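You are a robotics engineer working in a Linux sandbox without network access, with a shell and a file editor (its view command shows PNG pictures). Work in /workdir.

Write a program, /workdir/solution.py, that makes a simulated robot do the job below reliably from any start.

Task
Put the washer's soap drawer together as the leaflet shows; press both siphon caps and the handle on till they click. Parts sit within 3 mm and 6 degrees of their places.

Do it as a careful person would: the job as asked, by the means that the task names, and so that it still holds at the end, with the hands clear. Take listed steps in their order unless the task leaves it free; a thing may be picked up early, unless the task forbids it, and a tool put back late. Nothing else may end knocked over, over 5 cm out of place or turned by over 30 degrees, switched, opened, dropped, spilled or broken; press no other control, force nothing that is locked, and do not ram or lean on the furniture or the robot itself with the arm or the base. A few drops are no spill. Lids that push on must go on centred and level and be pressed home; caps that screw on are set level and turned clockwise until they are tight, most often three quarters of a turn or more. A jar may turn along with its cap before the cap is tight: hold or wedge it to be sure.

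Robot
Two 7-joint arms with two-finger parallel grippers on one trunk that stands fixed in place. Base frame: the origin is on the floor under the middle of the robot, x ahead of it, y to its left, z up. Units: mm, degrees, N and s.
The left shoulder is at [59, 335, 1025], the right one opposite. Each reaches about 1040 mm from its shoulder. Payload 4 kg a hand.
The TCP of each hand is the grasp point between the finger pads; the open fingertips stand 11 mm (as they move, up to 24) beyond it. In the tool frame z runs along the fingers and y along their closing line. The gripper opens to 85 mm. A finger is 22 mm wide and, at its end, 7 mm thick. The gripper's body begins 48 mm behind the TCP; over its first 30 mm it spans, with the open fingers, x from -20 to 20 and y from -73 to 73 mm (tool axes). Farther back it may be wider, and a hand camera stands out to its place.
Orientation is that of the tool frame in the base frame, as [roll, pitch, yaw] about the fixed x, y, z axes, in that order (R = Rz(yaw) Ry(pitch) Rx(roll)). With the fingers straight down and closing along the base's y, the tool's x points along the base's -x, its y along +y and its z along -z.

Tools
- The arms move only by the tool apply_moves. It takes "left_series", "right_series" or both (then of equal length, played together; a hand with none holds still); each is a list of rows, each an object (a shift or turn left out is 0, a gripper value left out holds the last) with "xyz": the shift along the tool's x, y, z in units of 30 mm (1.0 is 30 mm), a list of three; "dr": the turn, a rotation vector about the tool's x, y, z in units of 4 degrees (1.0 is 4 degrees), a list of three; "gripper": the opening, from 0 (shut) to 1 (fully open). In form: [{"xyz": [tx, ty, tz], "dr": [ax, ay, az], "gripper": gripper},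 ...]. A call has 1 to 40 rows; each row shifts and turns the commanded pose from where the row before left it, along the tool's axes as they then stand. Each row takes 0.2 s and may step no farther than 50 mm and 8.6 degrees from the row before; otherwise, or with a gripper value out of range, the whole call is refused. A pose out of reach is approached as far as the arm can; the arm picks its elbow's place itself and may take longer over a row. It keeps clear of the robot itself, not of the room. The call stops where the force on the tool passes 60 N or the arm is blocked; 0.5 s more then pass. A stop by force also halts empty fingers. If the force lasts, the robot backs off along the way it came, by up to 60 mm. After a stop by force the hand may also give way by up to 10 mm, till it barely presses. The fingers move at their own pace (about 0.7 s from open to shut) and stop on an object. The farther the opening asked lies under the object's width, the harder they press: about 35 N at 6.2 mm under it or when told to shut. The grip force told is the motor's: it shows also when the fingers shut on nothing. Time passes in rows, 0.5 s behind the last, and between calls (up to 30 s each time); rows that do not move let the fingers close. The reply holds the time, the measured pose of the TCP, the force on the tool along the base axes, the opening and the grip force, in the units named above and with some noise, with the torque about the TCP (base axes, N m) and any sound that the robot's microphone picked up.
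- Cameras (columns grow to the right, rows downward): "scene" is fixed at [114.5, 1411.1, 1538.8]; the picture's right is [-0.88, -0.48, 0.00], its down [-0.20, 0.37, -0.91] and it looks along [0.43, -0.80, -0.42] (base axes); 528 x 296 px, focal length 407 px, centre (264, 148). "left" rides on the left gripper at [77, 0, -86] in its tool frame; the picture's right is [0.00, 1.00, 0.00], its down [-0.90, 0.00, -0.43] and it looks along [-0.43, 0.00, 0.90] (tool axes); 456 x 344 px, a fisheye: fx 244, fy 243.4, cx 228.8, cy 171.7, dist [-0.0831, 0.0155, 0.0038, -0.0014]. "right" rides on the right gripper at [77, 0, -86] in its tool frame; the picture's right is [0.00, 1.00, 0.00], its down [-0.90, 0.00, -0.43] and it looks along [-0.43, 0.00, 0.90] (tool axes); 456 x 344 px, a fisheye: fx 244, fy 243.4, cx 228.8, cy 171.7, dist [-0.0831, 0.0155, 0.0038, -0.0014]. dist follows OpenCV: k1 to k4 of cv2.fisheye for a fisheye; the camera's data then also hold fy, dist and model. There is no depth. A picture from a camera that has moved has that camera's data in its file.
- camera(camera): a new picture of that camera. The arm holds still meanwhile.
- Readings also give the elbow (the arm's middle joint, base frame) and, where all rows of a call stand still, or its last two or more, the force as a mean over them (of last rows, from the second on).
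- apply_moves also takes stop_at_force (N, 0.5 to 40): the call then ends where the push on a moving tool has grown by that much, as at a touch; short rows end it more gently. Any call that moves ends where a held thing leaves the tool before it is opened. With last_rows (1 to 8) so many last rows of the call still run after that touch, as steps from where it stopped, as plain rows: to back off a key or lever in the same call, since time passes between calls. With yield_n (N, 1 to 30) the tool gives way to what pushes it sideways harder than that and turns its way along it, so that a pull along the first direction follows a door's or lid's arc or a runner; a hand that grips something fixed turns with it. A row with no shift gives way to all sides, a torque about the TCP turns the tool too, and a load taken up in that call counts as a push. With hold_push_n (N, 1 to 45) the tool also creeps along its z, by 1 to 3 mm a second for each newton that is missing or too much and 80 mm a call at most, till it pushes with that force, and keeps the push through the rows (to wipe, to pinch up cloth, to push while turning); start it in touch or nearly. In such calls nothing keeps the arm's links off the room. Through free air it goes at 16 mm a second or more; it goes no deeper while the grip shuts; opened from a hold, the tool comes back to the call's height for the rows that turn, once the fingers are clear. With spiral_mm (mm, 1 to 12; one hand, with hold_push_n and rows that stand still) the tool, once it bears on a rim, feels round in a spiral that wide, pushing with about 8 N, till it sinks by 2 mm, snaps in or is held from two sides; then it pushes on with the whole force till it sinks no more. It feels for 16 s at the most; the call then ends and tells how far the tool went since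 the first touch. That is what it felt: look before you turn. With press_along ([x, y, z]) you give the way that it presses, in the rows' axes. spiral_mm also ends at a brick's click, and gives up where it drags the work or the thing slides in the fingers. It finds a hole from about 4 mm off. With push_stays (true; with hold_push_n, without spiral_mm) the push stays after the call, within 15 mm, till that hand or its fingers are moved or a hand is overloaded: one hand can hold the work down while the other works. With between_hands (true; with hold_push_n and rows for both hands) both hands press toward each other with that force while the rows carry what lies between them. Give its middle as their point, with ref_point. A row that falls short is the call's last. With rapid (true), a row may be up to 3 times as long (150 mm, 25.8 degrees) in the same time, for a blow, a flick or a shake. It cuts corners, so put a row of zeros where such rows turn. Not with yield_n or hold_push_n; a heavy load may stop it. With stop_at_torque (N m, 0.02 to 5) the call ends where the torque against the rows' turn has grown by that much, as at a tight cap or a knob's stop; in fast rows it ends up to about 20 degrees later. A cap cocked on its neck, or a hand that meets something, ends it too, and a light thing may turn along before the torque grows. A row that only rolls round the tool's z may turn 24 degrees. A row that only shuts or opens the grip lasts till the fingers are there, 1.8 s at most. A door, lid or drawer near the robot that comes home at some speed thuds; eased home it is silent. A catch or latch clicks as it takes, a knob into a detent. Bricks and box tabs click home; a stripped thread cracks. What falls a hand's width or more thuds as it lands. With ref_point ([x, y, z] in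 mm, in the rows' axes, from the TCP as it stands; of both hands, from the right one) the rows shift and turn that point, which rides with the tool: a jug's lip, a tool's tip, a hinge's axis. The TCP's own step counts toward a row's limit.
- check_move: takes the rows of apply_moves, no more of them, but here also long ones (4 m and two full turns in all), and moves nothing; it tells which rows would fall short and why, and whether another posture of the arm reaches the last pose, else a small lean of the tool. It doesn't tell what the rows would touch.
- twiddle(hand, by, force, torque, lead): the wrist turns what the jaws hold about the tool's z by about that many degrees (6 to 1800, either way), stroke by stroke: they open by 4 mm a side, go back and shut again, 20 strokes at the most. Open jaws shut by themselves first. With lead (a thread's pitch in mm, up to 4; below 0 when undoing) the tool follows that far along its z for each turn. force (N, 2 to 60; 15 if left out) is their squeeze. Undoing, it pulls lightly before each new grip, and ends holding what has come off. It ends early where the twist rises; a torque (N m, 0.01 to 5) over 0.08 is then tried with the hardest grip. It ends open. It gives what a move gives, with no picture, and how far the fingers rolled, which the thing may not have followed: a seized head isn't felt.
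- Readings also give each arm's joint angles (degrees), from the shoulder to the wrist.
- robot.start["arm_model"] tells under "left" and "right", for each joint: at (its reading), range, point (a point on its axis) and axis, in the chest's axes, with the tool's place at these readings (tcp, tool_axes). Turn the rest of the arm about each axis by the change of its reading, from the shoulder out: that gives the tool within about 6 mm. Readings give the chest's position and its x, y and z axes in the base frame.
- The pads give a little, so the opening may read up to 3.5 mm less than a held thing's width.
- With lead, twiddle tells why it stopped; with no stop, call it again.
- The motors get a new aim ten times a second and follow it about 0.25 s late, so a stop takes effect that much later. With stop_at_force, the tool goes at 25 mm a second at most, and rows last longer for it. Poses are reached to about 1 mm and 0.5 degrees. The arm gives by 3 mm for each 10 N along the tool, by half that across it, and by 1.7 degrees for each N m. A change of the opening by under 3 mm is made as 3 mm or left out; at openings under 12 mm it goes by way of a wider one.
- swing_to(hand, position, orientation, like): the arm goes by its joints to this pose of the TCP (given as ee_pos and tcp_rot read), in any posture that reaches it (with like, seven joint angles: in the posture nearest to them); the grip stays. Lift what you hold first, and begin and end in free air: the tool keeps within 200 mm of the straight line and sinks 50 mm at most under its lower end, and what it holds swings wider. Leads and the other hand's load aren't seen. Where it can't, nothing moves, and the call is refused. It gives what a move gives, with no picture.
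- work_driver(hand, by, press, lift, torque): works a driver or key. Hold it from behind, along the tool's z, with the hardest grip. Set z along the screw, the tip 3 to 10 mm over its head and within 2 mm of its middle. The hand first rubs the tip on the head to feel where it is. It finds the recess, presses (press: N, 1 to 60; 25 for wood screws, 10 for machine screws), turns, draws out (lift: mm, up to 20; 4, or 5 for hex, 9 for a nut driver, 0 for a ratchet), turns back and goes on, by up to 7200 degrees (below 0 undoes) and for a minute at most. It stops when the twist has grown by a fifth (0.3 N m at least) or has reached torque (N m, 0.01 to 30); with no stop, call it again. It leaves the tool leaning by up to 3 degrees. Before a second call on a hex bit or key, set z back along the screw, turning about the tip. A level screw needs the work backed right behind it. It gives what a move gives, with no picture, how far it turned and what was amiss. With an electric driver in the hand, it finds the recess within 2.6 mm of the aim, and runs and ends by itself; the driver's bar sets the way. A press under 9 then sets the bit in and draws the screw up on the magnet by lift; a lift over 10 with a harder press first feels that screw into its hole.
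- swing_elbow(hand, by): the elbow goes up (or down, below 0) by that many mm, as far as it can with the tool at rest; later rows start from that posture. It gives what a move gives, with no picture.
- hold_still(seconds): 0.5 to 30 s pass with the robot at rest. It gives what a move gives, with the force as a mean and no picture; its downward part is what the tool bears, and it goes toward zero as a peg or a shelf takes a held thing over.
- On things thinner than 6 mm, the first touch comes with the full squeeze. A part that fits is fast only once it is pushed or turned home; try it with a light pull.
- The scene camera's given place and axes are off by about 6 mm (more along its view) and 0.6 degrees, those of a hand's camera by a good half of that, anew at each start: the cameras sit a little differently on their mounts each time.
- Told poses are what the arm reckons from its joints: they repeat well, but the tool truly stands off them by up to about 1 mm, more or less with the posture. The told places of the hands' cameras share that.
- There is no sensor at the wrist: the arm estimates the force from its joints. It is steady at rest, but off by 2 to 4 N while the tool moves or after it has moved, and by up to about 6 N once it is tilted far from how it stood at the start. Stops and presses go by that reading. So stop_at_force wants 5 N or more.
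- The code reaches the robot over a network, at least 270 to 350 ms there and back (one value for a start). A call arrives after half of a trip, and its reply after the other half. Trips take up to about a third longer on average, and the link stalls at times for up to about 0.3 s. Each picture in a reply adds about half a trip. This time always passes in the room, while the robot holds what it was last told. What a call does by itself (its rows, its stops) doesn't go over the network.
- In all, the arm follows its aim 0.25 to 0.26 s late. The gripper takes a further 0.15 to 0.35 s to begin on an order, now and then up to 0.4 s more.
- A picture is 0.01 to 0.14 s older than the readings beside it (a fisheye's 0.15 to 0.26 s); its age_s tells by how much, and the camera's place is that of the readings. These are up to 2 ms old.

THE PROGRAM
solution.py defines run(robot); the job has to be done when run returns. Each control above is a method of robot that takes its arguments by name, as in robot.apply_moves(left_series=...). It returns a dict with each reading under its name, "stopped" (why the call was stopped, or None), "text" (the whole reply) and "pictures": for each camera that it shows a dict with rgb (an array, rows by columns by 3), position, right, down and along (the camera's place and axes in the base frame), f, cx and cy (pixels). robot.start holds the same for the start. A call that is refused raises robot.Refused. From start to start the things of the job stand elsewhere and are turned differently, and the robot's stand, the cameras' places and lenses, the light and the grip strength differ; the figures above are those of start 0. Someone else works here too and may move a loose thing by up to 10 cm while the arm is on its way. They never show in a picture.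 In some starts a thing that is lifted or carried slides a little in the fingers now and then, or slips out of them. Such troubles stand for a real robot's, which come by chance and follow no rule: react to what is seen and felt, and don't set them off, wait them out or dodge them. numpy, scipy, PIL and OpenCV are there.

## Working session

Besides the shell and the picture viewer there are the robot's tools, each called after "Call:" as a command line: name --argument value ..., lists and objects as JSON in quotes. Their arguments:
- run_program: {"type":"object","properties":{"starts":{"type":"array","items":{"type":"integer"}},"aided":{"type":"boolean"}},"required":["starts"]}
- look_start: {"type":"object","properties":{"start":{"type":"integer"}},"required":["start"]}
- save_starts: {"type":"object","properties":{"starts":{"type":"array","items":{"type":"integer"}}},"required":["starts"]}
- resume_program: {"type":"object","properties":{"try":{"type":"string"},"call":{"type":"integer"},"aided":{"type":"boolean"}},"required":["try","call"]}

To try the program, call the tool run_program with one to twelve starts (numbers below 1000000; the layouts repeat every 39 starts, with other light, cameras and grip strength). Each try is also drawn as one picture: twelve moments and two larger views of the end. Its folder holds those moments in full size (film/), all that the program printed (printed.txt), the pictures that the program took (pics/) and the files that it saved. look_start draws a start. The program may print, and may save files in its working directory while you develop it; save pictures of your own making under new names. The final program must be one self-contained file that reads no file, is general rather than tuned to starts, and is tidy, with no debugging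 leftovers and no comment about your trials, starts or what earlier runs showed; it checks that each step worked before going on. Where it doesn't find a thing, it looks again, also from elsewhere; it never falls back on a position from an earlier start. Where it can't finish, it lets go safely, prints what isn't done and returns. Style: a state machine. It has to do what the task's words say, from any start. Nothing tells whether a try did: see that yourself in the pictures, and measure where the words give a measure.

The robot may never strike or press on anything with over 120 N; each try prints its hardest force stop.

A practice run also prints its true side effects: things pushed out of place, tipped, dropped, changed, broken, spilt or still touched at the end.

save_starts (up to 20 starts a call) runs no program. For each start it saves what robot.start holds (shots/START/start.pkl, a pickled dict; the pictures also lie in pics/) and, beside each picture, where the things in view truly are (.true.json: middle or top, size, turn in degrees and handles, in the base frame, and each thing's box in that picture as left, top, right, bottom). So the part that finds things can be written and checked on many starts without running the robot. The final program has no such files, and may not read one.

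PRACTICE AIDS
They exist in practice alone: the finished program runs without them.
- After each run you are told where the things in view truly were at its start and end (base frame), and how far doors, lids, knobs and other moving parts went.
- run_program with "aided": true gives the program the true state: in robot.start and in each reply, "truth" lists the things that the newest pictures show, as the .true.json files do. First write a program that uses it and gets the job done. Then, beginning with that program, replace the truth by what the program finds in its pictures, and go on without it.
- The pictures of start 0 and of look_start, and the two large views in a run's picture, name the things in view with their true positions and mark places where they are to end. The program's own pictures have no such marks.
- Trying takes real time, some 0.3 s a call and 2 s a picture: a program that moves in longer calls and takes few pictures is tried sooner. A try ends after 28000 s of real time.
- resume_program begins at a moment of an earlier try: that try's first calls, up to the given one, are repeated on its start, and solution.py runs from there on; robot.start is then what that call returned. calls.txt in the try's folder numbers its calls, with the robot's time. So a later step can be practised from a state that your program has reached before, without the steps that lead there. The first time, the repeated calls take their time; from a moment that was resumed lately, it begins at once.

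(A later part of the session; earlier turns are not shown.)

```bash
cd /workdir; wc -l src/*; cat src/80_job*
```

```text
   102 src/10_head.py
   266 src/20_shapes.py
   303 src/30_vision.py
   196 src/40_arm.py
   330 src/50_parts.py
   488 src/60_bench.py
   212 src/70_plans.py
   344 src/80_job.py
  2241 total
# ------------------------------------------------------------------ the job

CLOSE_LOOK, ROUND_ABOUT = 175.0, (180, 70, -70)
MOST_SETBACKS, MOST_MOVES = 10, 14


class Job:
    """The state machine: each state is a method that returns the next one."""

    def __init__(self, robot):
        self.bench = Bench(robot)
        self.part = self.plan = self.arm = None
        self.views, self.surveyed = [], False
        self.moves = self.misses = self.fumbles = 0

    def run(self):
        state = self.find_board
        while state:
            try:
                state = state()
            except (Trouble, self.bench.robot.Refused) as trouble:
                print(f"{state.__name__}: {trouble}")
                self.bench.unrest += 1
                state = self.recover if self.bench.unrest < MOST_SETBACKS + 6 else None
        missing = [part.name for part in self.bench.parts if not part.fitted]
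        print("Not done: " + ", ".join(missing) if missing else "The drawer is put together.")

    @property
    def due(self):
        """The part that comes next in the leaflet."""
        return next((part for part in self.bench.parts if not part.fitted), None)

    @property
    def worn_out(self):
        return self.bench.unrest >= MOST_SETBACKS or self.moves > MOST_MOVES

    # ---- finding the kit

    def find_board(self):
        bench = self.bench
        for arm in bench.arms if bench.unrest else ():
            arm.move([shift(0, 30 * arm.side, 20) @ arm.aim @ turn(Z, 15)])
        self.views += [bench.look(arm) for arm in bench.arms]
        board = find_board(self.views)
        if board is None:
            raise Trouble("the board is not in sight")
        bench.lay_out(board)
        bench.shell.pose, bench.leaflet.pose = board @ SHELL_STANDS, board @ shift(y=-40) @ LEAFLET_STANDS
        return self.survey

    def survey(self):
        bench, views = self.bench, self.bench.tour()
        bench.find_kit(self.views + views)
        self.views, self.surveyed = views, True
        for part in bench.parts:
            part.pose = None if part.rack is None else bench.board.pose @ part.rack
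        return self.take_stock

    def search(self):
        self.views = self.bench.tour()
        self.bench.follow_shell(self.views)
        return self.take_stock

    def take_stock(self):
        """Finds the loose parts; the big ones, and those whose place is known, go first."""
        loose = [part for part in self.bench.parts if not part.fitted]
        for part in sorted(loose, key=lambda part: (isinstance(part, Handle) or part.pose is None, -len(part.shape.hull))):
            Search(self.bench, part, self.views).spot()
        if self.due.pose is None:
            raise Trouble(f"the {self.due.name} is nowhere to be seen")
        return self.choose_part

    # ---- taking a part

    def choose_part(self):
        """The part that is due, or one that lies in its way."""
        if self.worn_out or self.due is None:
            return self.finish
        if self.due.pose is None:
            return self.search
        self.part = self.bench.blocker(self.due) or self.due
        self.moves += 1
        return self.find

    def find(self):
        bench, part = self.bench, self.part
        self.views = [bench.look_at(part.marks(), wishes, CLOSE_LOOK, subject=part) for wishes in part.sides()]
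        return self.size_up if Search(bench, part, self.views).confirm() else self.look_round

    def look_round(self):
        """Looks from three more sides round the spot where the part should have been."""
        bench, part, spot = self.bench, self.part, self.part.middle
        points = spot + np.array(list(itertools.product((-35, 0, 35), (-35, 0, 35), (0,))))
        self.views += [bench.look_at(points, [heading(azimuth, 60)], 205, subject=part) for azimuth in ROUND_ABOUT]
        found = Search(bench, part, self.views).spot()
        return self.size_up if found and np.linalg.norm(part.middle - spot) < 50 else self.choose_part

    def size_up(self):
        """Decides what the part needs; one that has clicked on is not pulled at."""
        bench, part = self.bench, self.part
        if part is not self.due and part is not bench.blocker(self.due):
            return self.choose_part
        if isinstance(part, Cap) and not part.orient(self.views, bench.things(part)):
            ends = [part.pose[:3, 2] * side + 0.8 * Z for side in (-1, 1)]
            self.views += [bench.look_at(part.marks(), [end], CLOSE_LOOK, subject=part) for end in ends if end[2] > 0]
            if not part.orient(self.views, bench.things(part)) and part.down[2] < -0.8:
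                raise Trouble("it is not plain which end of the cap is open")
        if part.miss()[0] < 30:
            bench.follow_shell(self.views)
            if part.clicked and not part.engaged():
                return self.search
        if part.engaged() and not (part.clicked and part.in_place()):
            return self.press_home
        return self.done if part.in_place() else self.choose_grip

    def choose_grip(self):
        planner = Planner(self.bench, self.part)
        self.plan = planner.best() if self.part is self.due else next(planner.shifts(), None)
        if self.plan is None or self.misses > 1:
            self.plan, self.misses = planner.shove() or self.plan, 0
        if self.plan is None:
            raise Trouble(f"there is no way to take the {self.part.name}")
        self.fumbles = 0
        return self.reach if self.plan.grip.width else self.shove

    def shove(self):
        """Pushes a part that the fingers cannot get round out into the open."""
        part, arm = self.part, self.plan.arm
        self.come_behind(self.plan)
        way = unit(self.plan.place[:3, 3] - part.pose[:3, 3])
        arm.follow([pose(PUSHING_GAP * way) @ self.plan.place @ self.plan.grip.hold], step=4, stop_at_force=12)
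        part.pose = pose(-PUSHING_GAP * way) @ arm.tool @ inverse(self.plan.grip.hold)
        arm.follow([pose(-PUSHING_GAP * way) @ arm.tool], step=4)
        self.bench.let_go(arm, 0, above(arm.aim, APPROACH))
        return self.choose_part

    def come_behind(self, plan):
        """Brings the shut fingers down behind the part."""
        arm, ready = plan.arm, self.part.pose @ plan.grip.hold
        arm.set_fingers(0)
        self.bench.travel(arm, above(ready, APPROACH))
        arm.trim(above(ready, APPROACH - 15))
        arm.way_back = above(ready, APPROACH)
        if arm.follow([ready], step=5, stop_at_force=10) and apart(arm.tool, ready)[0] > 3:
            raise Trouble(f"the fingers met something on the way to the {self.part.name}")

    def reach(self):
        """Brings the open fingers over the part and makes sure that it is still there."""
        bench, part, arm, grip = self.bench, self.part, self.plan.arm, self.plan.grip
        arm.open_round(grip.width, self.plan.gap)
        bench.travel(arm, above(part.pose @ grip.hold, APPROACH))
        view, before = bench.look(arm), part.pose
        if not Search(bench, part, [view]).bears_out():
            raise Trouble(f"the {part.name} is not where it was")
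        Search(bench, part, self.views + [view]).refine(before)
        return self.take

    def take(self):
        bench, part, arm, grip = self.bench, self.part, self.plan.arm, self.plan.grip
        grasp = part.pose @ grip.hold
        arm.trim(above(grasp, APPROACH - 15))
        self.misses += 1
        self.close_on(grasp, above(grasp, APPROACH))
        self.misses = 0
        others = bench.obstacles(part)
        height = next((height for height in (25, 45, 70) if bench.room(arm, above(grasp, height), others) > 4), 90)
        if arm.follow([above(grasp, height)], step=5, stop_at_force=min(11 + 2 * bench.unrest, 20)):
            arm.follow([grasp], step=3, stop_at_force=10)
            bench.let_go(arm, 2, above(grasp, APPROACH))
            raise Trouble(f"the {part.name} does not come free")
        return self.carry_on

    def close_on(self, grasp, way_back):
        part, plan, arm = self.part, self.plan, self.plan.arm
        arm.way_back = way_back
        if arm.follow([grasp], step=5, stop_at_force=10):
            raise Trouble(f"the fingers met something on the way to the {part.name}")
        arm.grasp(part, plan.grip.width)
        twin = inverse(part.place) @ plan.place if plan.final else np.eye(4)
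        arm.load, arm.hold, arm.way_back, self.arm = part, twin @ plan.grip.hold, None, arm

    def carry_on(self):
        return self.aim if self.plan.final else self.pass_on if self.plan.onward else self.set_down

    def set_down(self):
        bench, arm = self.bench, self.arm
        down = self.plan.place @ arm.hold
        bench.travel(arm, shift(z=25) @ down)
        arm.trim(shift(z=12) @ down)
        arm.follow([shift(z=-0.5) @ down], step=2, stop_at_force=7)
        bench.let_go(arm, FINGER_GAP, above(arm.aim, APPROACH))
        return self.choose_part

    def pass_on(self):
        """Holds the part out to the other hand, which takes it as it is needed."""
        bench, part, giver, onward = self.bench, self.part, self.arm, self.plan.onward
        taker, hold, plan = onward.arm, onward.grip.hold, self.plan
        bench.travel(giver, plan.place @ giver.hold)
        taker.open_round(onward.grip.width, onward.gap)
        bench.travel(taker, part.pose @ hold @ shift(z=-STAND_OFF))
        bench.gauge_load(giver, [bench.look(arm) for arm in bench.arms])
        way_back = part.pose @ hold @ shift(z=-STAND_OFF)
        taker.trim(part.pose @ hold @ shift(z=-30))
        self.plan = onward
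        try:
            self.close_on(part.pose @ hold, way_back)
        except Trouble:
            self.plan = plan
            raise
        bench.let_go(giver, FINGER_GAP, giver.aim @ shift(z=-STAND_OFF))
        return self.aim

    # ---- putting it in

    def aim(self):
        """Holds the part just before its place and measures how it sits in the fingers."""
        bench, part, arm = self.bench, self.part, self.arm
        bench.travel(arm, part.place @ shift(z=6) @ part.entry_path()[0] @ arm.hold)
        marks = np.vstack([part.marks(25), carry(part.place @ part.entry_path()[-1] @ inverse(part.pose), part.marks(8))])
        views = [bench.look_at(marks, wishes, CLOSE_LOOK, subject=part) for wishes in part.sides_for_aiming()]
        views.append(bench.look(arm))
        bench.follow_shell(views)
        bench.gauge_load(arm, views)
        return self.fit

    def height(self):
        """How far the held part still has to go."""
        return offset(self.part.place, self.part.pose)[2]

    def fit(self):
        part, arm, steps = self.part, self.arm, self.part.entry_path()
        path, clicks = [part.place @ step @ part.guided(arm.hold) for step in steps + [shift(z=-0.5)]], arm.clicks
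        arm.trim(path[0])
        stopped = arm.follow(path[1:-1], step=1.5, turn_step=1.5, stop_at_force=12)
        if not stopped and self.height() < steps[-1][2, 3] + 2.5:
            arm.follow(path[-1:], step=3, stop_at_force=14)
        if isinstance(part, Cap) and self.height() > steps[-1][2, 3] + 1:
            arm.push(-Z, 12, self.height() - steps[-1][2, 3] + 2)
        if part.clicks and self.height() > steps[-1][2, 3] + 1:
            arm.feel_round(-part.place[:3, 2])
        part.clicked = part.clicks and arm.clicks > clicks
        if not part.clicked and self.height() > (steps[-1][2, 3] + 1 if part.clicks else 2.8):
            return self.back_out
        return self.press if part.clicks and not part.clicked else self.release

    def press(self):
        """A part that has not clicked is only let go if it will stay where it is."""
        part, spare = self.part, 3.5 + max(self.bench.shell_shift[1], 0)
        part.clicked = self.arm.push(-part.place[:3, 2], part.hardest_push, self.height() + spare)
        return self.release if part.clicked or part.down[2] < -0.9 else self.back_out

    def back_out(self):
        part, arm = self.part, self.arm
        arm.follow([pose(part.place[:3, 2] * (part.entry_path()[0][2, 3] - self.height())) @ arm.tool], step=4)
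        raise Trouble(f"the {part.name} does not go in")

    def release(self):
        """Lets go; a part that went in past its place has pushed the shell along."""
        bench, part, arm, clicks = self.bench, self.part, self.arm, self.arm.clicks
        bench.put_shell(pose(min(self.height() + 1, 0) * part.place[:3, 2] * (1, 1, 0)) @ bench.shell.pose, bench.shell.pose, part)
        room = finger_room(bench, part, part.place, self.plan.grip._replace(hold=arm.hold), 0)
        bench.let_go(arm, np.clip(room - 1, part.least_gap, FINGER_GAP), pose(5 * part.place[:3, 2]) @ above(arm.aim, APPROACH))
        part.clicked = part.clicked and arm.clicks >= clicks
        return self.check

    def press_home(self):
        """Pushes a part that has not clicked with the shut fingers."""
        bench, part = self.bench, self.part
        plan = Planner(bench, part).prod()
        if plan is None:
            raise Trouble(f"there is no way to push the {part.name}")
        self.come_behind(plan)
        ready = plan.arm.aim
        plan.arm.push(-part.place[:3, 2], part.hardest_push, 20)
        part.clicked = True
        plan.arm.follow([ready], step=5)
        bench.let_go(plan.arm, 0, plan.arm.way_back)
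        return self.check

    def check(self):
        self.views = [self.bench.look(arm) for arm in self.bench.arms]
        return self.done if self.bench.shows_in_place(self.part, self.views) else self.recheck

    def recheck(self):
        """Looks at the part's place from three more sides before the part counts as astray."""
        bench, part = self.bench, self.part
        part.pose = part.place
        self.views += [bench.look_at(part.marks(), [heading(azimuth, 50)], CLOSE_LOOK, subject=part) for azimuth in ROUND_ABOUT]
        if not bench.shows_in_place(part, self.views):
            raise Trouble(f"the {part.name} is not seen in its place")
        return self.done

    def done(self):
        """A part that is in its place is done with, unless it has yet to click."""
        if self.part.clicks and not self.part.clicked:
            return self.press_home
        self.part.fitted = True
        self.bench.unrest = self.moves = 0
        return self.choose_part

    # ---- setbacks and the end

    def recover(self):
        """Frees the hands; a part that is still held is tried again a few times before it is laid aside."""
        bench, self.arm = self.bench, None
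        if not self.surveyed:
            return None if self.worn_out else self.find_board if bench.board.pose is None else self.survey
        for arm in bench.arms:
            if arm.load and arm.holding():
                self.arm = arm
            else:
                if arm.load:
                    arm.load.pose = bench.ground(arm.load).settle(arm.load.shape, [arm.load.pose])[0]
                bench.let_go(arm, 2, arm.way_back)
        if self.arm is None:
            return self.choose_part
        self.fumbles += 1
        if bench.unrest > MOST_SETBACKS + 2:
            return self.lower
        return self.lay_aside if self.worn_out or self.fumbles > 4 else self.carry_on

    def lay_aside(self):
        part, arm = self.part, self.arm
        places = [pose(spot - part.middle) @ part.pose for spot, _ in Planner(self.bench, part).free_spots()] + [part.pose]
        places = self.bench.ground(part).settle(part.shape, places)
        costs = ease(arm, places[:-1] @ arm.hold, steepest=100)
        self.plan = self.plan._replace(place=places[np.argmin(np.r_[costs, 1e6])], final=False, onward=None)
        return self.set_down

    def lower(self):
        """The last resort for a part that can be carried nowhere: straight down till it rests."""
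        bench, part, arm = self.bench, self.part, self.arm
        rest = bench.ground(part).settle(part.shape, [part.pose])[0]
        arm.follow([shift(z=-0.5) @ rest @ arm.hold], step=5, stop_at_force=7)
        bench.let_go(arm, FINGER_GAP, above(arm.aim, APPROACH))
        return self.finish

    def finish(self):
        for arm in self.bench.arms:
            self.bench.park(arm)


def run(robot):
    Job(robot).run()
```

```bash
cd /workdir; cat src/70_plans* src/50_parts*
```

```text
# ------------------------------------------------------------------ choosing a grip

Plan = namedtuple("Plan", "arm grip gap place final onward", defaults=[None])
FINGER_GAP, APPROACH, STAND_OFF = 5.0, 40.0, 55.0
PUSHING_GAP, PUSHING_LEANS = 4.0, [(X, 0)] + list(itertools.product((X, Y), (-15, 15, -30, 30)))
ANY_WAY_UP = nudge(np.hstack([np.zeros((4000, 3)), Rotation.random(4000, random_state=3).as_rotvec(degrees=True)]))


def open_hand(grip, gap):
    return hand_shape(round(min(grip.width + 2 * gap, FULL_OPENING)))


def finger_room(bench, part, place, grip, gap):
    """The room that the hand has round a part that stands at a place; 0 if it touches the ground."""
    hull, tool = open_hand(grip, gap).hull, place @ grip.hold
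    points = carry(tool, hull)
    if abs(tool[2, 1]) > 0.85 or clearance(points, [bench.board, bench.table], 1.0) < 0.8:
        return 0.0
    points = np.vstack([points] + [carry(above(tool, height), hull[::2]) for height in (APPROACH / 2, APPROACH)])
    return clearance(points, bench.obstacles(part, bench.board, bench.table), 8.0)


def ease(arm, tools, stations=(np.eye(4), shift(z=60)), steepest=62):
    """What it costs to work at these tool poses; it is infinite where the arm cannot."""
    slack = np.min([arm.slack(station @ tools) for station in stations], axis=0)
    tilt = np.degrees(np.arccos(np.clip(-tools[..., 2, 2], -1, 1)))
    cost = 0.6 * np.maximum(22 - slack, 0) + (tilt / 15) ** 2 + 0.02 * arm.trespass(tools)
    return np.where((slack > 0) & (tilt < steepest), cost, np.inf)


class Planner:
    """Finds the shortest way for a part from where it lies to its place."""

    def __init__(self, bench, part):
        self.bench, self.part = bench, part
        self.least_room = max(1.2 - 0.3 * bench.unrest, 0.3)

    def room_here(self, grip):
        """The room that the hand has for a grip on the part, and the gap to leave on either side."""
        room = finger_room(self.bench, self.part, self.part.pose, grip, FINGER_GAP)
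        if room > FINGER_GAP / 2:
            return room, FINGER_GAP
        return min(finger_room(self.bench, self.part, self.part.pose, grip, FINGER_GAP / 2), FINGER_GAP / 2), FINGER_GAP / 2

    def costs_here(self, arm, grips):
        whims = self.bench.random.uniform(0, 5 * self.bench.unrest, len(grips))
        return ease(arm, self.part.pose @ np.array([grip.hold for grip in grips])) + [grip.cost for grip in grips] + whims

    def pairings(self, grips, places, extras, final):
        """Plans that take the part to one of the places in one grip, the cheapest first."""
        room_here = lru_cache(None)(lambda g: self.room_here(grips[g]))
        room_there = lru_cache(None)(
            lambda p, g: finger_room(self.bench, self.part, places[p], grips[g], 0 if final else FINGER_GAP))

        def cramped(arm, p, g):
            if room_here(g)[0] > self.least_room and room_there(p, g) > (0.5 if final else 1.2):
                return 4 * (16 - room_here(g)[0] - room_there(p, g))
            return None

        choices, stations = [], self.part.stations() if final else (np.eye(4), shift(z=60))
        for arm in self.bench.arms:
            costs = self.costs_here(arm, grips)
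            for g in np.flatnonzero(np.isfinite(costs)):
                totals = costs[g] + extras + ease(arm, places @ grips[g].hold, stations)
                choices += [(totals[p], arm, p, g) for p in np.flatnonzero(np.isfinite(totals))]
        for arm, p, g in cheapest_first(choices, cramped, 1000):
            yield Plan(arm, grips[g], room_here(g)[1], places[p], final)

    def direct(self):
        places = self.part.place @ np.array(self.part.twins)
        return next(self.pairings(self.part.grips(), places, np.zeros(len(places)), True), None)

    def free_spots(self):
        """The middles of the emptiest patches in each half of the board, and the room that they have."""
        bench = self.bench
        points = bench.patch(0, 0, 8, BOARD.high[0] - 40, BOARD.high[1] - 40, 25)
        bodies = bench.things(self.part, bench.board, bench.table) + [Body(PANEL, bench.shell.pose @ shift(0, 155))]
        room = np.min([body.shape.distance(carry(inverse(body.pose), points)) for body in bodies], axis=0)
        for side in (-1, 1) * 4:
            best = np.argmax(room * (side * (points[:, 1] - bench.board.pose[1, 3]) > 0))
            if room[best] > 22:
                yield points[best], room[best]
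            room[np.linalg.norm(points - points[best], axis=1) < 45] = 0

    def shifts(self):
        """Plans that put the part down on a free patch of the board."""
        bench, part, choices = self.bench, self.part, []
        others = bench.things(part, bench.board, bench.table)
        for (spot, room), yaw, (rest, cost) in itertools.product(self.free_spots(), range(0, 360, 30), part.set_downs()):
            place = pose(spot) @ turn(Z, yaw) @ rest @ pose(-part.shape.middle)
            place[2, 3] += bench.board.pose[2, 3] - carry(place, part.shape.hull)[:, 2].min()
            if clearance(carry(place, part.shape.hull), others) > 10:
                choices.append((place, cost + 0.2 * max(60 - room, 0)))
        return self.pairings(part.loose_grips(), *map(np.array, zip(*choices)), False) if choices else iter(())

    def by_stops(self, stops):
        """The first move of a way with so many stops on the board."""
        part, start, tried = self.part, self.part.pose, set()
        if not stops:
            return self.direct() or (self.hand_over() if part.passes else None)
        for plan in self.shifts():
            if plan.place.tobytes() not in tried:
                tried.add(plan.place.tobytes())
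                part.pose = plan.place
                onward = part.topples() or any(self.by_stops(fewer) for fewer in range(stops))
                part.pose = start
                if onward:
                    return plan
                if len(tried) > 4 * stops ** 3:
                    break
        return None

    def meeting(self, giver, first, taker, second):
        """Where in the air both hands can hold the part with these grips, or None."""
        bench, part, giving = self.bench, self.part, Body(open_hand(first, FINGER_GAP), first.hold)
        taking = open_hand(second, FINGER_GAP).hull
        if any(clearance(carry(second.hold @ shift(z=-back), taking), [giving], 31) < room
               for back, room in ((0, 5), (20, 5), (STAND_OFF, 20))):
            return None
        choices = []
        for (spot, room), height in itertools.product(itertools.islice(self.free_spots(), 4), (90, 140)):
            places = pose(spot + height * Z) @ ANY_WAY_UP @ pose(-part.shape.middle)
            tools = [places @ first.hold, places @ second.hold]
            spread = giver.side * (giver.joints(tools[0])[0] - taker.joints(tools[1])[0])[:, 1]
            costs = (ease(giver, tools[0], steepest=95) + ease(taker, tools[1], steepest=95)
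                     + 0.1 * (height - room - spread) + np.where(spread > 220, 0, np.inf))
            choices += [(costs[k], places[k]) for k in np.argsort(costs)[:12] if np.isfinite(costs[k])]
        points = np.vstack([part.shape.hull, carry(first.hold, giving.shape.hull), carry(second.hold, taking)])[::3]
        clear = (place for _, place in sorted(choices, key=lambda choice: choice[0])
                 if clearance(carry(place, points), bench.obstacles(part), 30) > 25)
        return next(clear, None)

    def hand_over(self):
        """A plan that picks the part up anyhow and passes it to the other hand."""
        bench, part, grips = self.bench, self.part, self.part.loose_grips()
        endings = sorted(((ease(arm, part.place @ twin @ grip.hold, part.stations()) + grip.cost,
                           Plan(arm, grip, FINGER_GAP, part.place @ twin, True))
                          for arm, twin, grip in itertools.product(bench.arms, part.twins, part.grips())),
                         key=lambda ending: ending[0])
        endings = [plan for cost, plan in endings[:60]
                   if np.isfinite(cost) and finger_room(bench, part, plan.place, plan.grip, 0) > 1.2]
        choices = [(cost, arm, grip) for arm in bench.arms
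                   for cost, grip in zip(self.costs_here(arm, grips), grips) if np.isfinite(cost)]

        def cramped(arm, grip):
            room = self.room_here(grip)[0]
            return 3 * (8 - room) if room > self.least_room else None

        for giver, grip in cheapest_first(choices, cramped, 24):
            for ending in [plan for plan in endings if plan.arm is not giver][:16]:
                place = self.meeting(giver, grip, ending.arm, ending.grip)
                if place is not None:
                    return Plan(giver, grip, self.room_here(grip)[1], place, False, ending)
        return None

    def best(self):
        return self.by_stops(0) or self.by_stops(1) or self.by_stops(2)

    def openness(self, places):
        """How far the part's middle would be from other things and from the edges of the board."""
        bench, middles = self.bench, (places @ np.r_[self.part.shape.middle, 1])[:, :3]
        rooms = [body.shape.distance(carry(inverse(body.pose), middles)) + (body is bench.racks) * 45
                 for body in bench.things(self.part, bench.board, bench.table)]
        inside = (BOARD.high[:2] - np.abs(carry(inverse(bench.board.pose), middles)[:, :2])).min(1)
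        return np.minimum(np.min(rooms + [1.5 * inside + 35], axis=0), 95)

    def pushers(self, way, length, ground):
        """Poses of the shut fingers just behind the part, from which they can push it along the ground."""
        part, hull, across = self.part, hand_shape(0).hull, np.cross(Z, way)
        points = carry(part.pose, part.shape.hull)
        points = points[np.abs((points - part.middle) @ across) < 9]
        rear = part.middle + way * ((points - part.middle) @ way).min()
        level = ground.level(rear + np.arange(-20, length, 3)[:, None] * way + np.array([-12, 0, 12])[:, None, None] * across) + 1.2
        points = points[points[:, 2] > level + 1.5]
        for (axis, lean), yaw in itertools.product(PUSHING_LEANS if len(points) else (), range(0, 360, 90)):
            tool = frame_of(part.middle, -Z, across) @ turn(axis, lean) @ turn(Z, yaw)
            tool[2, 3] += level - carry(tool, hull)[:, 2].min()
            fingers = carry(tool, hull)
            fingers = fingers[fingers[:, 2] < points[:, 2].max() + 2]
            tool[:3, 3] += way * ((points @ way).min() - (fingers @ way).max() - PUSHING_GAP) + across * (
                (part.middle - fingers.mean(0)) @ across)
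            yield Grip(inverse(part.pose) @ tool, 0, 0.3 * abs(lean))

    def shove(self):
        """A plan that pushes the part out into the open with the shut fingers, or None."""
        bench, part, choices = self.bench, self.part, []
        ground, lengths = bench.ground(part), np.arange(5, 120, 5)
        for way in map(heading, range(0, 360, 15)):
            places = np.array([pose(way * length) @ part.pose for length in lengths])
            free = np.cumprod(ground.lifts(part.shape, places)[0] < 1.5) * (lengths >= 20)
            costs = np.where(free, 0.15 * lengths - self.openness(places), np.inf)
            best = costs.argmin()
            grips = list(self.pushers(way, lengths[best], ground)) if free.any() else []
            for arm in bench.arms if grips else ():
                choices += [(cost + costs[best], arm, grip, places[best])
                            for cost, grip in zip(self.costs_here(arm, grips), grips) if np.isfinite(cost)]

        def cramped(arm, grip, place):
            start = part.pose @ grip.hold
            way_in = np.vstack([carry(above(start, height), hand_shape(0).hull) for height in (0, 12, 25, APPROACH)])
            room = min(finger_room(bench, part, part.pose, grip, 0), clearance(way_in, [part]))
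            for step in blend(part.pose, place, 15):
                room = min(room, finger_room(bench, part, step, grip, 0)) if room > self.least_room else room
            return 5 * (PUSHING_GAP - room) if room > self.least_room and arm.slack([place @ grip.hold])[0] > 0 else None

        return next((Plan(arm, grip, 0, place, False) for arm, grip, place in cheapest_first(choices, cramped, 30)), None)

    def prod(self):
        """A plan to push the part home with the shut fingers."""
        return next(self.pairings(self.part.prods(), self.part.pose[None], np.zeros(1), False), None)


# ------------------------------------------------------------------ the parts

Grip = namedtuple("Grip", "hold width cost")
LEANS = (0, -10, 10, -20, 20, -30, 30)
STEEP_LEANS = (0, -15, 15, -30, 30, -38, 38, -45, 45, -52, 52)
HALF_TURN = turn(Z, 180)


def pinches(point, closing, approach, width, depth, leans=(0,), cost=0.0):
    """Grips on a point of a part, leant about the closing line, with the camera on either side.
    The lowest corner of the fingertips goes 'depth' beyond the point."""
    for lean, side in itertools.product(leans, (1, -1)):
        forward = carry(turn(closing, lean), unit(approach))
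        beyond = (depth - 11 * abs(np.sin(np.radians(lean)))) / np.cos(np.radians(lean))
        tcp = np.asarray(point, float) - (fingertip(width) - beyond) * forward
        yield Grip(frame_of(tcp, forward, side * closing), width, cost + 0.15 * abs(lean))


def plate_grips(thickness, rims, spans):
    """Grips on a plate in the xz plane: on its faces at points 7 mm inside its rim (x, z, the way in),
    and from edge to edge (x, z, closing line, width).  The firmest cost least."""
    grips = [grip for (x, z, inward), depth in itertools.product(rims, (7, 1))
             for grip in pinches((x, 0, z), Y, inward, thickness, depth, STEEP_LEANS[:7], 1.5 * (7 - depth))]
    bites = ((thickness / 2 - 0.5, (0, -8, 8)), (thickness / 2 + 0.7, (0, -8, 8)), (7, STEEP_LEANS[:7]))
    return grips + [grip for (x, z, closing, width), side, (depth, leans) in itertools.product(spans, (-1, 1), bites)
                    for grip in pinches((x, 0, z), closing, side * Y, width, depth, leans,
                                        11 - depth + 0.1 * np.hypot(x, z - 28))]


def corner_first(half, side, top, lean):
    """The way into a gap that is a millimetre wider than the part: one corner dips in and is
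    laid against its wall, and the other then swings down past the opposite wall."""
    leant = turn(Y, side * lean, about=side * half * X)
    touch = side * (1.0 - 4.5 * np.tan(np.radians(lean)))
    return [shift(-side * 2.5, 0, top + 7) @ leant, shift(-side * 2.5, 0, top - 4.5) @ leant,
            shift(touch, 0, top - 4.5) @ leant, shift(side, 0, top - 4.5), shift(0, 0, top - 8)]


class Part(Body):
    """A part of the kit: how it can lie, how it is held, and how it goes to its place.
    Its goal is given in the frame of its base; it goes there against its own z."""

    rests = (turn(X, 90), turn(X, -90))
    twins = (np.eye(4),)
    clicks = passes = False
    hardest_push, least_gap = 50.0, 1.7

    def __init__(self, name, shape, colour, base, goal, rack=None):
        super().__init__(shape, None, colour)
        self.name, self.base, self.goal, self.rack = name, base, goal, rack
        self.fitted = self.clicked = False

    @property
    def down(self):
        """The way down, in the part's own axes."""
        return -self.pose[2, :3]

    @property
    def place(self):
        return self.base.pose @ self.goal

    def level(self):
        """Takes out a tilt of a few degrees, since a part that nearly lies flat does lie flat."""
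        down = unit(np.where(np.abs(self.down) < 0.09, 0, self.down))
        self.pose = self.pose @ turn(np.cross(down, self.down), angle(down, self.down), self.shape.middle)

    def marks(self, up_to=np.inf):
        """Some points on it, up to a height over its foot, that a picture of it should show."""
        points = self.shape.creases[0]
        points = points[points[:, 2] <= up_to]
        return carry(self.pose, points[::1 + len(points) // 30])

    def sides(self):
        """For each picture that is taken before it is gripped, the sides to take it from."""
        return [[heading(azimuth, 80) for azimuth in range(0, 360, 90)], [heading(azimuth, 45) for azimuth in range(0, 360, 30)]]

    def sides_for_aiming(self):
        """The same for the pictures that are taken when it is held before its place."""
        return [[self.place[:3, 1] * side + 0.7 * Z for side in (-1, 1)]]

    def grips(self):
        """Grips with which it can go to its place."""
        raise NotImplementedError

    def loose_grips(self):
        """Grips with which it can be put down elsewhere or passed to the other hand."""
        raise NotImplementedError

    def set_downs(self):
        """Ways to put it down from which it is easier to take, each with what it costs."""
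        return [(rest, 0.0) for rest in self.rests]

    def prods(self):
        """Poses of the shut fingers just behind it, from which they can push it home."""
        return []

    def topples(self):
        """Whether it will lie down by itself when it is let go as it stands."""
        return False

    def entry_path(self):
        """The poses, counted from its goal, through which it is led in."""
        raise NotImplementedError

    def guided(self, hold):
        """The pose of the tool, in the frame of the part, by which it is led in."""
        return hold

    def stations(self):
        """The shifts and turns, in the base frame, from its place to where it is held on the way in."""
        return self.place @ np.array([np.eye(4), shift(z=6) @ self.entry_path()[0]]) @ inverse(self.place)

    def in_place(self):
        distance, degrees = self.miss()
        return distance < 2.4 and degrees < 4.8

    def engaged(self):
        """Whether it sits on its post or in its holes, pressed home or not."""
        x, y, z = carry(inverse(self.place), self.middle) - self.shape.middle
        return self.clicks and np.hypot(x, y) < 3.5 and z < PEG_LENGTH and self.miss()[1] < 9

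    def miss(self):
        """How far it is from its place, in mm and in degrees."""
        centre = pose(self.shape.middle)
        return min((apart(self.place @ centre, self.pose @ twin @ centre) for twin in self.twins), key=sum)


class Cap(Part):
    """A siphon cap; its z runs from the open end to the closed one, and it lies on its +y side."""

    rests = (turn(X, -90), np.eye(4))
    twins = tuple(turn(Z, yaw) for yaw in range(0, 360, 30))
    clicks = True

    def sides(self):
        if abs(self.down[2]) > 0.8:
            return super().sides()
        return super().sides()[:1] + [[self.pose[:3, 2] * side + 0.8 * Z for side in (-1, 1)]]

    def sides_for_aiming(self):
        return [[heading(azimuth, 42) for azimuth in (-90, -65, -40, 40, 65, 90)]]

    def grips(self):
        return [grip for yaw in range(0, 180, 30)
                for grip in pinches((0, 0, 26), heading(yaw), -Z, 2 * CAP_RADIUS, 6, LEANS[:5])]

    def loose_grips(self):
        if abs(self.down[2]) > 0.8:
            down = Z * np.sign(self.down[2])
            return [grip for yaw in range(0, 180, 30) for grip in
                    pinches(self.shape.middle - 4 * down, heading(yaw), down, 2 * CAP_RADIUS, 8, STEEP_LEANS)]
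        grips = list(pinches(self.shape.middle, Z, Y, CAP_LENGTH, 8, LEANS, 12))
        for roll, height in itertools.product((0, -12, 12, -24, 24), (21, 27, 14, 32, 8, 37, 1)):
            down = carry(turn(Z, roll), Y)
            grips += pinches((0, 0, height), np.cross(Z, down), down, 2 * CAP_RADIUS, 8.5 - abs(roll) / 4,
                             STEEP_LEANS, 0.4 * abs(roll) + 0.4 * abs(height - 21))
        return grips

    def set_downs(self):
        return [(np.eye(4), 0.0), (turn(X, -90), 60.0)]

    def prods(self):
        return [grip for yaw in range(0, 180, 30) for grip in pinches((0, 0, CAP_LENGTH + 5), heading(yaw), -Z, 0, 0, LEANS[:5])]

    def entry_path(self):
        return [shift(z=POST_TOP - FLOOR + 5), shift(z=POST_TOP - FLOOR - 10)]

    def miss(self):
        return np.linalg.norm(carry(self.place, self.shape.middle) - self.middle), angle(self.place[:3, 2], self.pose[:3, 2])

    def bore(self, view, others):
        """How plainly the picture shows the open end at z = 0 (above 0) or at the other end (below 0)."""
        for height, sign in ((0, 1), (CAP_LENGTH, -1)):
            middle, rim = (carry(self.pose, circle(1, 0.4) * radius + height * Z) for radius in (2.0, 7.8))
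            facing = unit(view.eye - middle.mean(0)) @ self.pose[:3, 2] * -sign
            if facing > 0.4 and view.sees(np.vstack([middle, rim]), others).mean() > 0.85:
                inner, outer = (np.median(sample(view.rgb, view.project(ring)[None])[..., 2]) for ring in (middle, rim))
                return sign * np.clip((0.65 - inner / outer) / 0.2, -1, 1)
        return 0.0

    def orient(self, views, others):
        """Sets its frame by the open end; tells whether the pictures showed which end that is."""
        vote = sum(self.bore(view, others) for view in views)
        if vote < 0:
            self.pose = self.pose @ turn(X, 180, about=self.shape.middle)
        if abs(self.down[2]) < 0.8:
            self.pose = self.pose @ turn(Z, np.degrees(np.arctan2(-self.down[0], self.down[1])))
        return abs(vote) > 0.5


class Plate(Part):
    """A part that stands on its edge in a rack, and is held at the top by its faces."""

    passes = True

    def sides(self):
        return [[self.pose[:3, 1] * side + 1.4 * Z for side in (-1, 1)]] if self.down[2] < -0.98 else super().sides()


class Divider(Plate):
    """A plate that is held by its tab and slides down between ribs."""

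    twins = (np.eye(4), HALF_TURN)

    def grips(self):
        tab = self.shape.boxes[1].mean(1)
        return list(pinches(tab, Y, -Z, 4, 6.5, LEANS)) + list(pinches(tab, Y, -Z, 4, -1, LEANS[:5], 25))

    def loose_grips(self):
        half = self.shape.high[0]
        rims = [(0, 61, -Z), (0, 7, Z)] + [rim for side in (-1, 1) for rim in (
            (side * (half - 7), 24, -side * X), (side * (half - 7), 41, -Z - side * X), (side * 18, 7, Z))]
        return plate_grips(4, rims, [(0, z, X, 2 * half) for z in (3, 12, 24, 34, 45)] + [(0, z, X, 25) for z in (61, 67)]
                           + [(x, 34, Z, 68) for x in (-10, 0, 10)] + [(x, 24, Z, 48) for x in (-31, -25, 25, 31)])

    def entry_path(self):
        return corner_first(self.shape.high[0], np.sign(self.goal[0, 3]), RIM - FLOOR, 8.0)


class LongDivider(Divider):
    twins = (np.eye(4),)

    def loose_grips(self):
        rims = [(-15, 63, -Z), (-15, 7, Z), (70, 7, Z), (108, 26, -X), (-108, 26, X)] + [(x, 45, -Z) for x in (-66, 60)]
        return plate_grips(4, rims, [(x, 26, Z, 52) for x in (-105, -66, 30, 58, 80, 105)] + [(-15, 35, Z, 70)])

    def entry_path(self):
        return corner_first(self.shape.high[0], -1, RIM - FLOOR, 2.4)


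class Cover(Part):
    rests = (np.eye(4),)

    def sides_for_aiming(self):
        return [[heading(azimuth, 28) for azimuth in range(0, 360, 30)]]

    def grips(self):
        knob = self.shape.boxes[1].mean(1)
        return list(pinches(knob, Y, -Z, 12, 5, LEANS[:5])) + list(pinches(knob, X, -Z, 27, 5, LEANS[:5], 8))

    def loose_grips(self):
        return self.grips() + [grip for x, side, depth in itertools.product((0, 20, -20), (-1, 1), (2, 6))
                               for grip in pinches((x, 0, 7.5), Y, side * Z, 70, depth, STEEP_LEANS[:7], 15 - depth)]

    @property
    def passes(self):
        return self.down[2] > -0.7

    def entry_path(self):
        """Down past the tab of the divider, then up to it."""
        return [shift(-3, 0, 18), shift(-3, 0, 9.5), shift(z=8.5), shift(z=4)]


class Panel(Plate):
    def sides_for_aiming(self):
        return [[-self.place[:3, 1] + 0.7 * Z]]

    def grips(self):
        return [grip for x in (0, -20, 20) for grip in pinches((x, 0, 71), Y, -Z, 8, 9, LEANS[:5], abs(x))]

    def loose_grips(self):
        return plate_grips(8, [(0, 71, -Z), (0, 9, Z), (71, 40, -X), (-71, 40, X)], [(x, 40, Z, 80) for x in (-70, -45, -25, 25, 45, 70)])

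    def entry_path(self):
        """One end is laid against the rail's face, and that end's hook goes over the rail first."""
        leant = turn(Y, 4.0, about=45.5 * X)
        return [shift(2, 2.5, 62) @ leant, shift(2, 2.5, 51.2) @ leant, shift(2, -0.7, 51.2) @ leant,
                shift(2, -0.7, 46.5) @ leant, shift(-1.3, -0.7, 46.5) @ leant, shift(-1, -0.7, 46.5), shift(z=42)]


class Handle(Part):
    """Its z runs from the tips of the pegs to the back of the bar."""

    rests = (turn(X, 90), np.eye(4), turn(X, 180))
    twins = (np.eye(4), HALF_TURN)
    clicks, hardest_push, least_gap = True, 17.0, 0.6

    def sides_for_aiming(self):
        return [[heading(-100, 55)], [heading(-165, 15)], [heading(azimuth, 35) for azimuth in (60, 90, 120, 150)]]

    def grips(self):
        return [grip for side in (-1, 1) for grip in pinches((0, 0, 28), Z, side * Y, 14, 0.5)]

    def loose_grips(self):
        grips, standing = [], abs(self.down[2]) > 0.75
        down = Z * np.sign(self.down[2]) if standing else Y * np.sign(self.down[1])
        for depth in (5, 1, -2.5):
            for x in (0, -14, 14, -54.5, 54.5):
                grips += pinches((x, 0, 28), Y if standing else Z, down, 16 if standing else 14, depth, LEANS[:5],
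                                 0.3 * abs(x) + 2 * (5 - depth))
            for x in (-35, 35) if depth > 0 and not standing else ():
                grips += pinches((x, 0, 8.5), X, down, 14, depth + 1, LEANS[:3], 20 - 2 * depth)
        return grips

    def set_downs(self):
        """Flat on its side; one that stands on its pegs is leant over until it will lie down."""
        if abs(self.down[2]) > 0.75:
            base = np.eye(4) if self.down[2] < 0 else turn(X, 180)
            return [(turn(X, lean) @ base, 0.0) for lean in ((-35, 35) if self.down[2] < 0 else (-50, 50))]
        return [(turn(X, -90) @ twin, 0.0) for twin in self.twins]

    def prods(self):
        return list(pinches((0, 0, 54), Z, Y * np.sign(self.down[1]), 0, 6))

    def topples(self):
        return 0.5 < abs(self.down[2]) < 0.9

    def entry_path(self):
        return [shift(z=PEG_LENGTH + 5), shift(z=PEG_LENGTH - 2.5)]

    def guided(self, hold):
        """The finger behind the bar only just fits there; the hand leans away from the panel, about the pegs."""
        return turn(X, -2.5 - np.degrees(np.arcsin(hold[2, 2])), about=2 * Z) @ hold


def kit(shell):
    """The parts in the order of the leaflet, with their goals and the racks in which they come."""
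    racks = [shift(x, y) for x, y in PLATE_RACKS]
    panel = Panel("front panel", PANEL, "grey", shell, shift(0, 132.5, 0), shift(50, 304))
    return [Cap("siphon cap", CAP, "blue", shell, shift(x, y, FLOOR + 2)) for x, y in POSTS] + [
        LongDivider("long divider", LONG_DIVIDER, "grey", shell, shift(z=FLOOR) @ turn(Z, 90), shift(-100, -20) @ turn(Z, 90)),
        Divider("short divider", PLATE, "green", shell, shift(-ROW, NEAR_SLOTS[0], FLOOR), racks[1]),
        Divider("short divider", PLATE, "green", shell, shift(-ROW, NEAR_SLOTS[1], FLOOR), racks[0]),
        Divider("sieve", SIEVE, "black", shell, shift(ROW, FAR_SLOTS[1], FLOOR), racks[2]),
        Divider("gel flap", PLATE, "orange", shell, shift(ROW, FAR_SLOTS[0], FLOOR), racks[3]),
        Cover("softener cover", COVER, "blue", shell, shift(-ROW, 69.5, RIM - 6) @ turn(Z, -90)),
        panel,
        Handle("handle", HANDLE, "grey", panel, shift(0, 4 - PEG_LENGTH, HOLE_HEIGHT) @ turn(X, -90), shift(60, 210, 3))]
```

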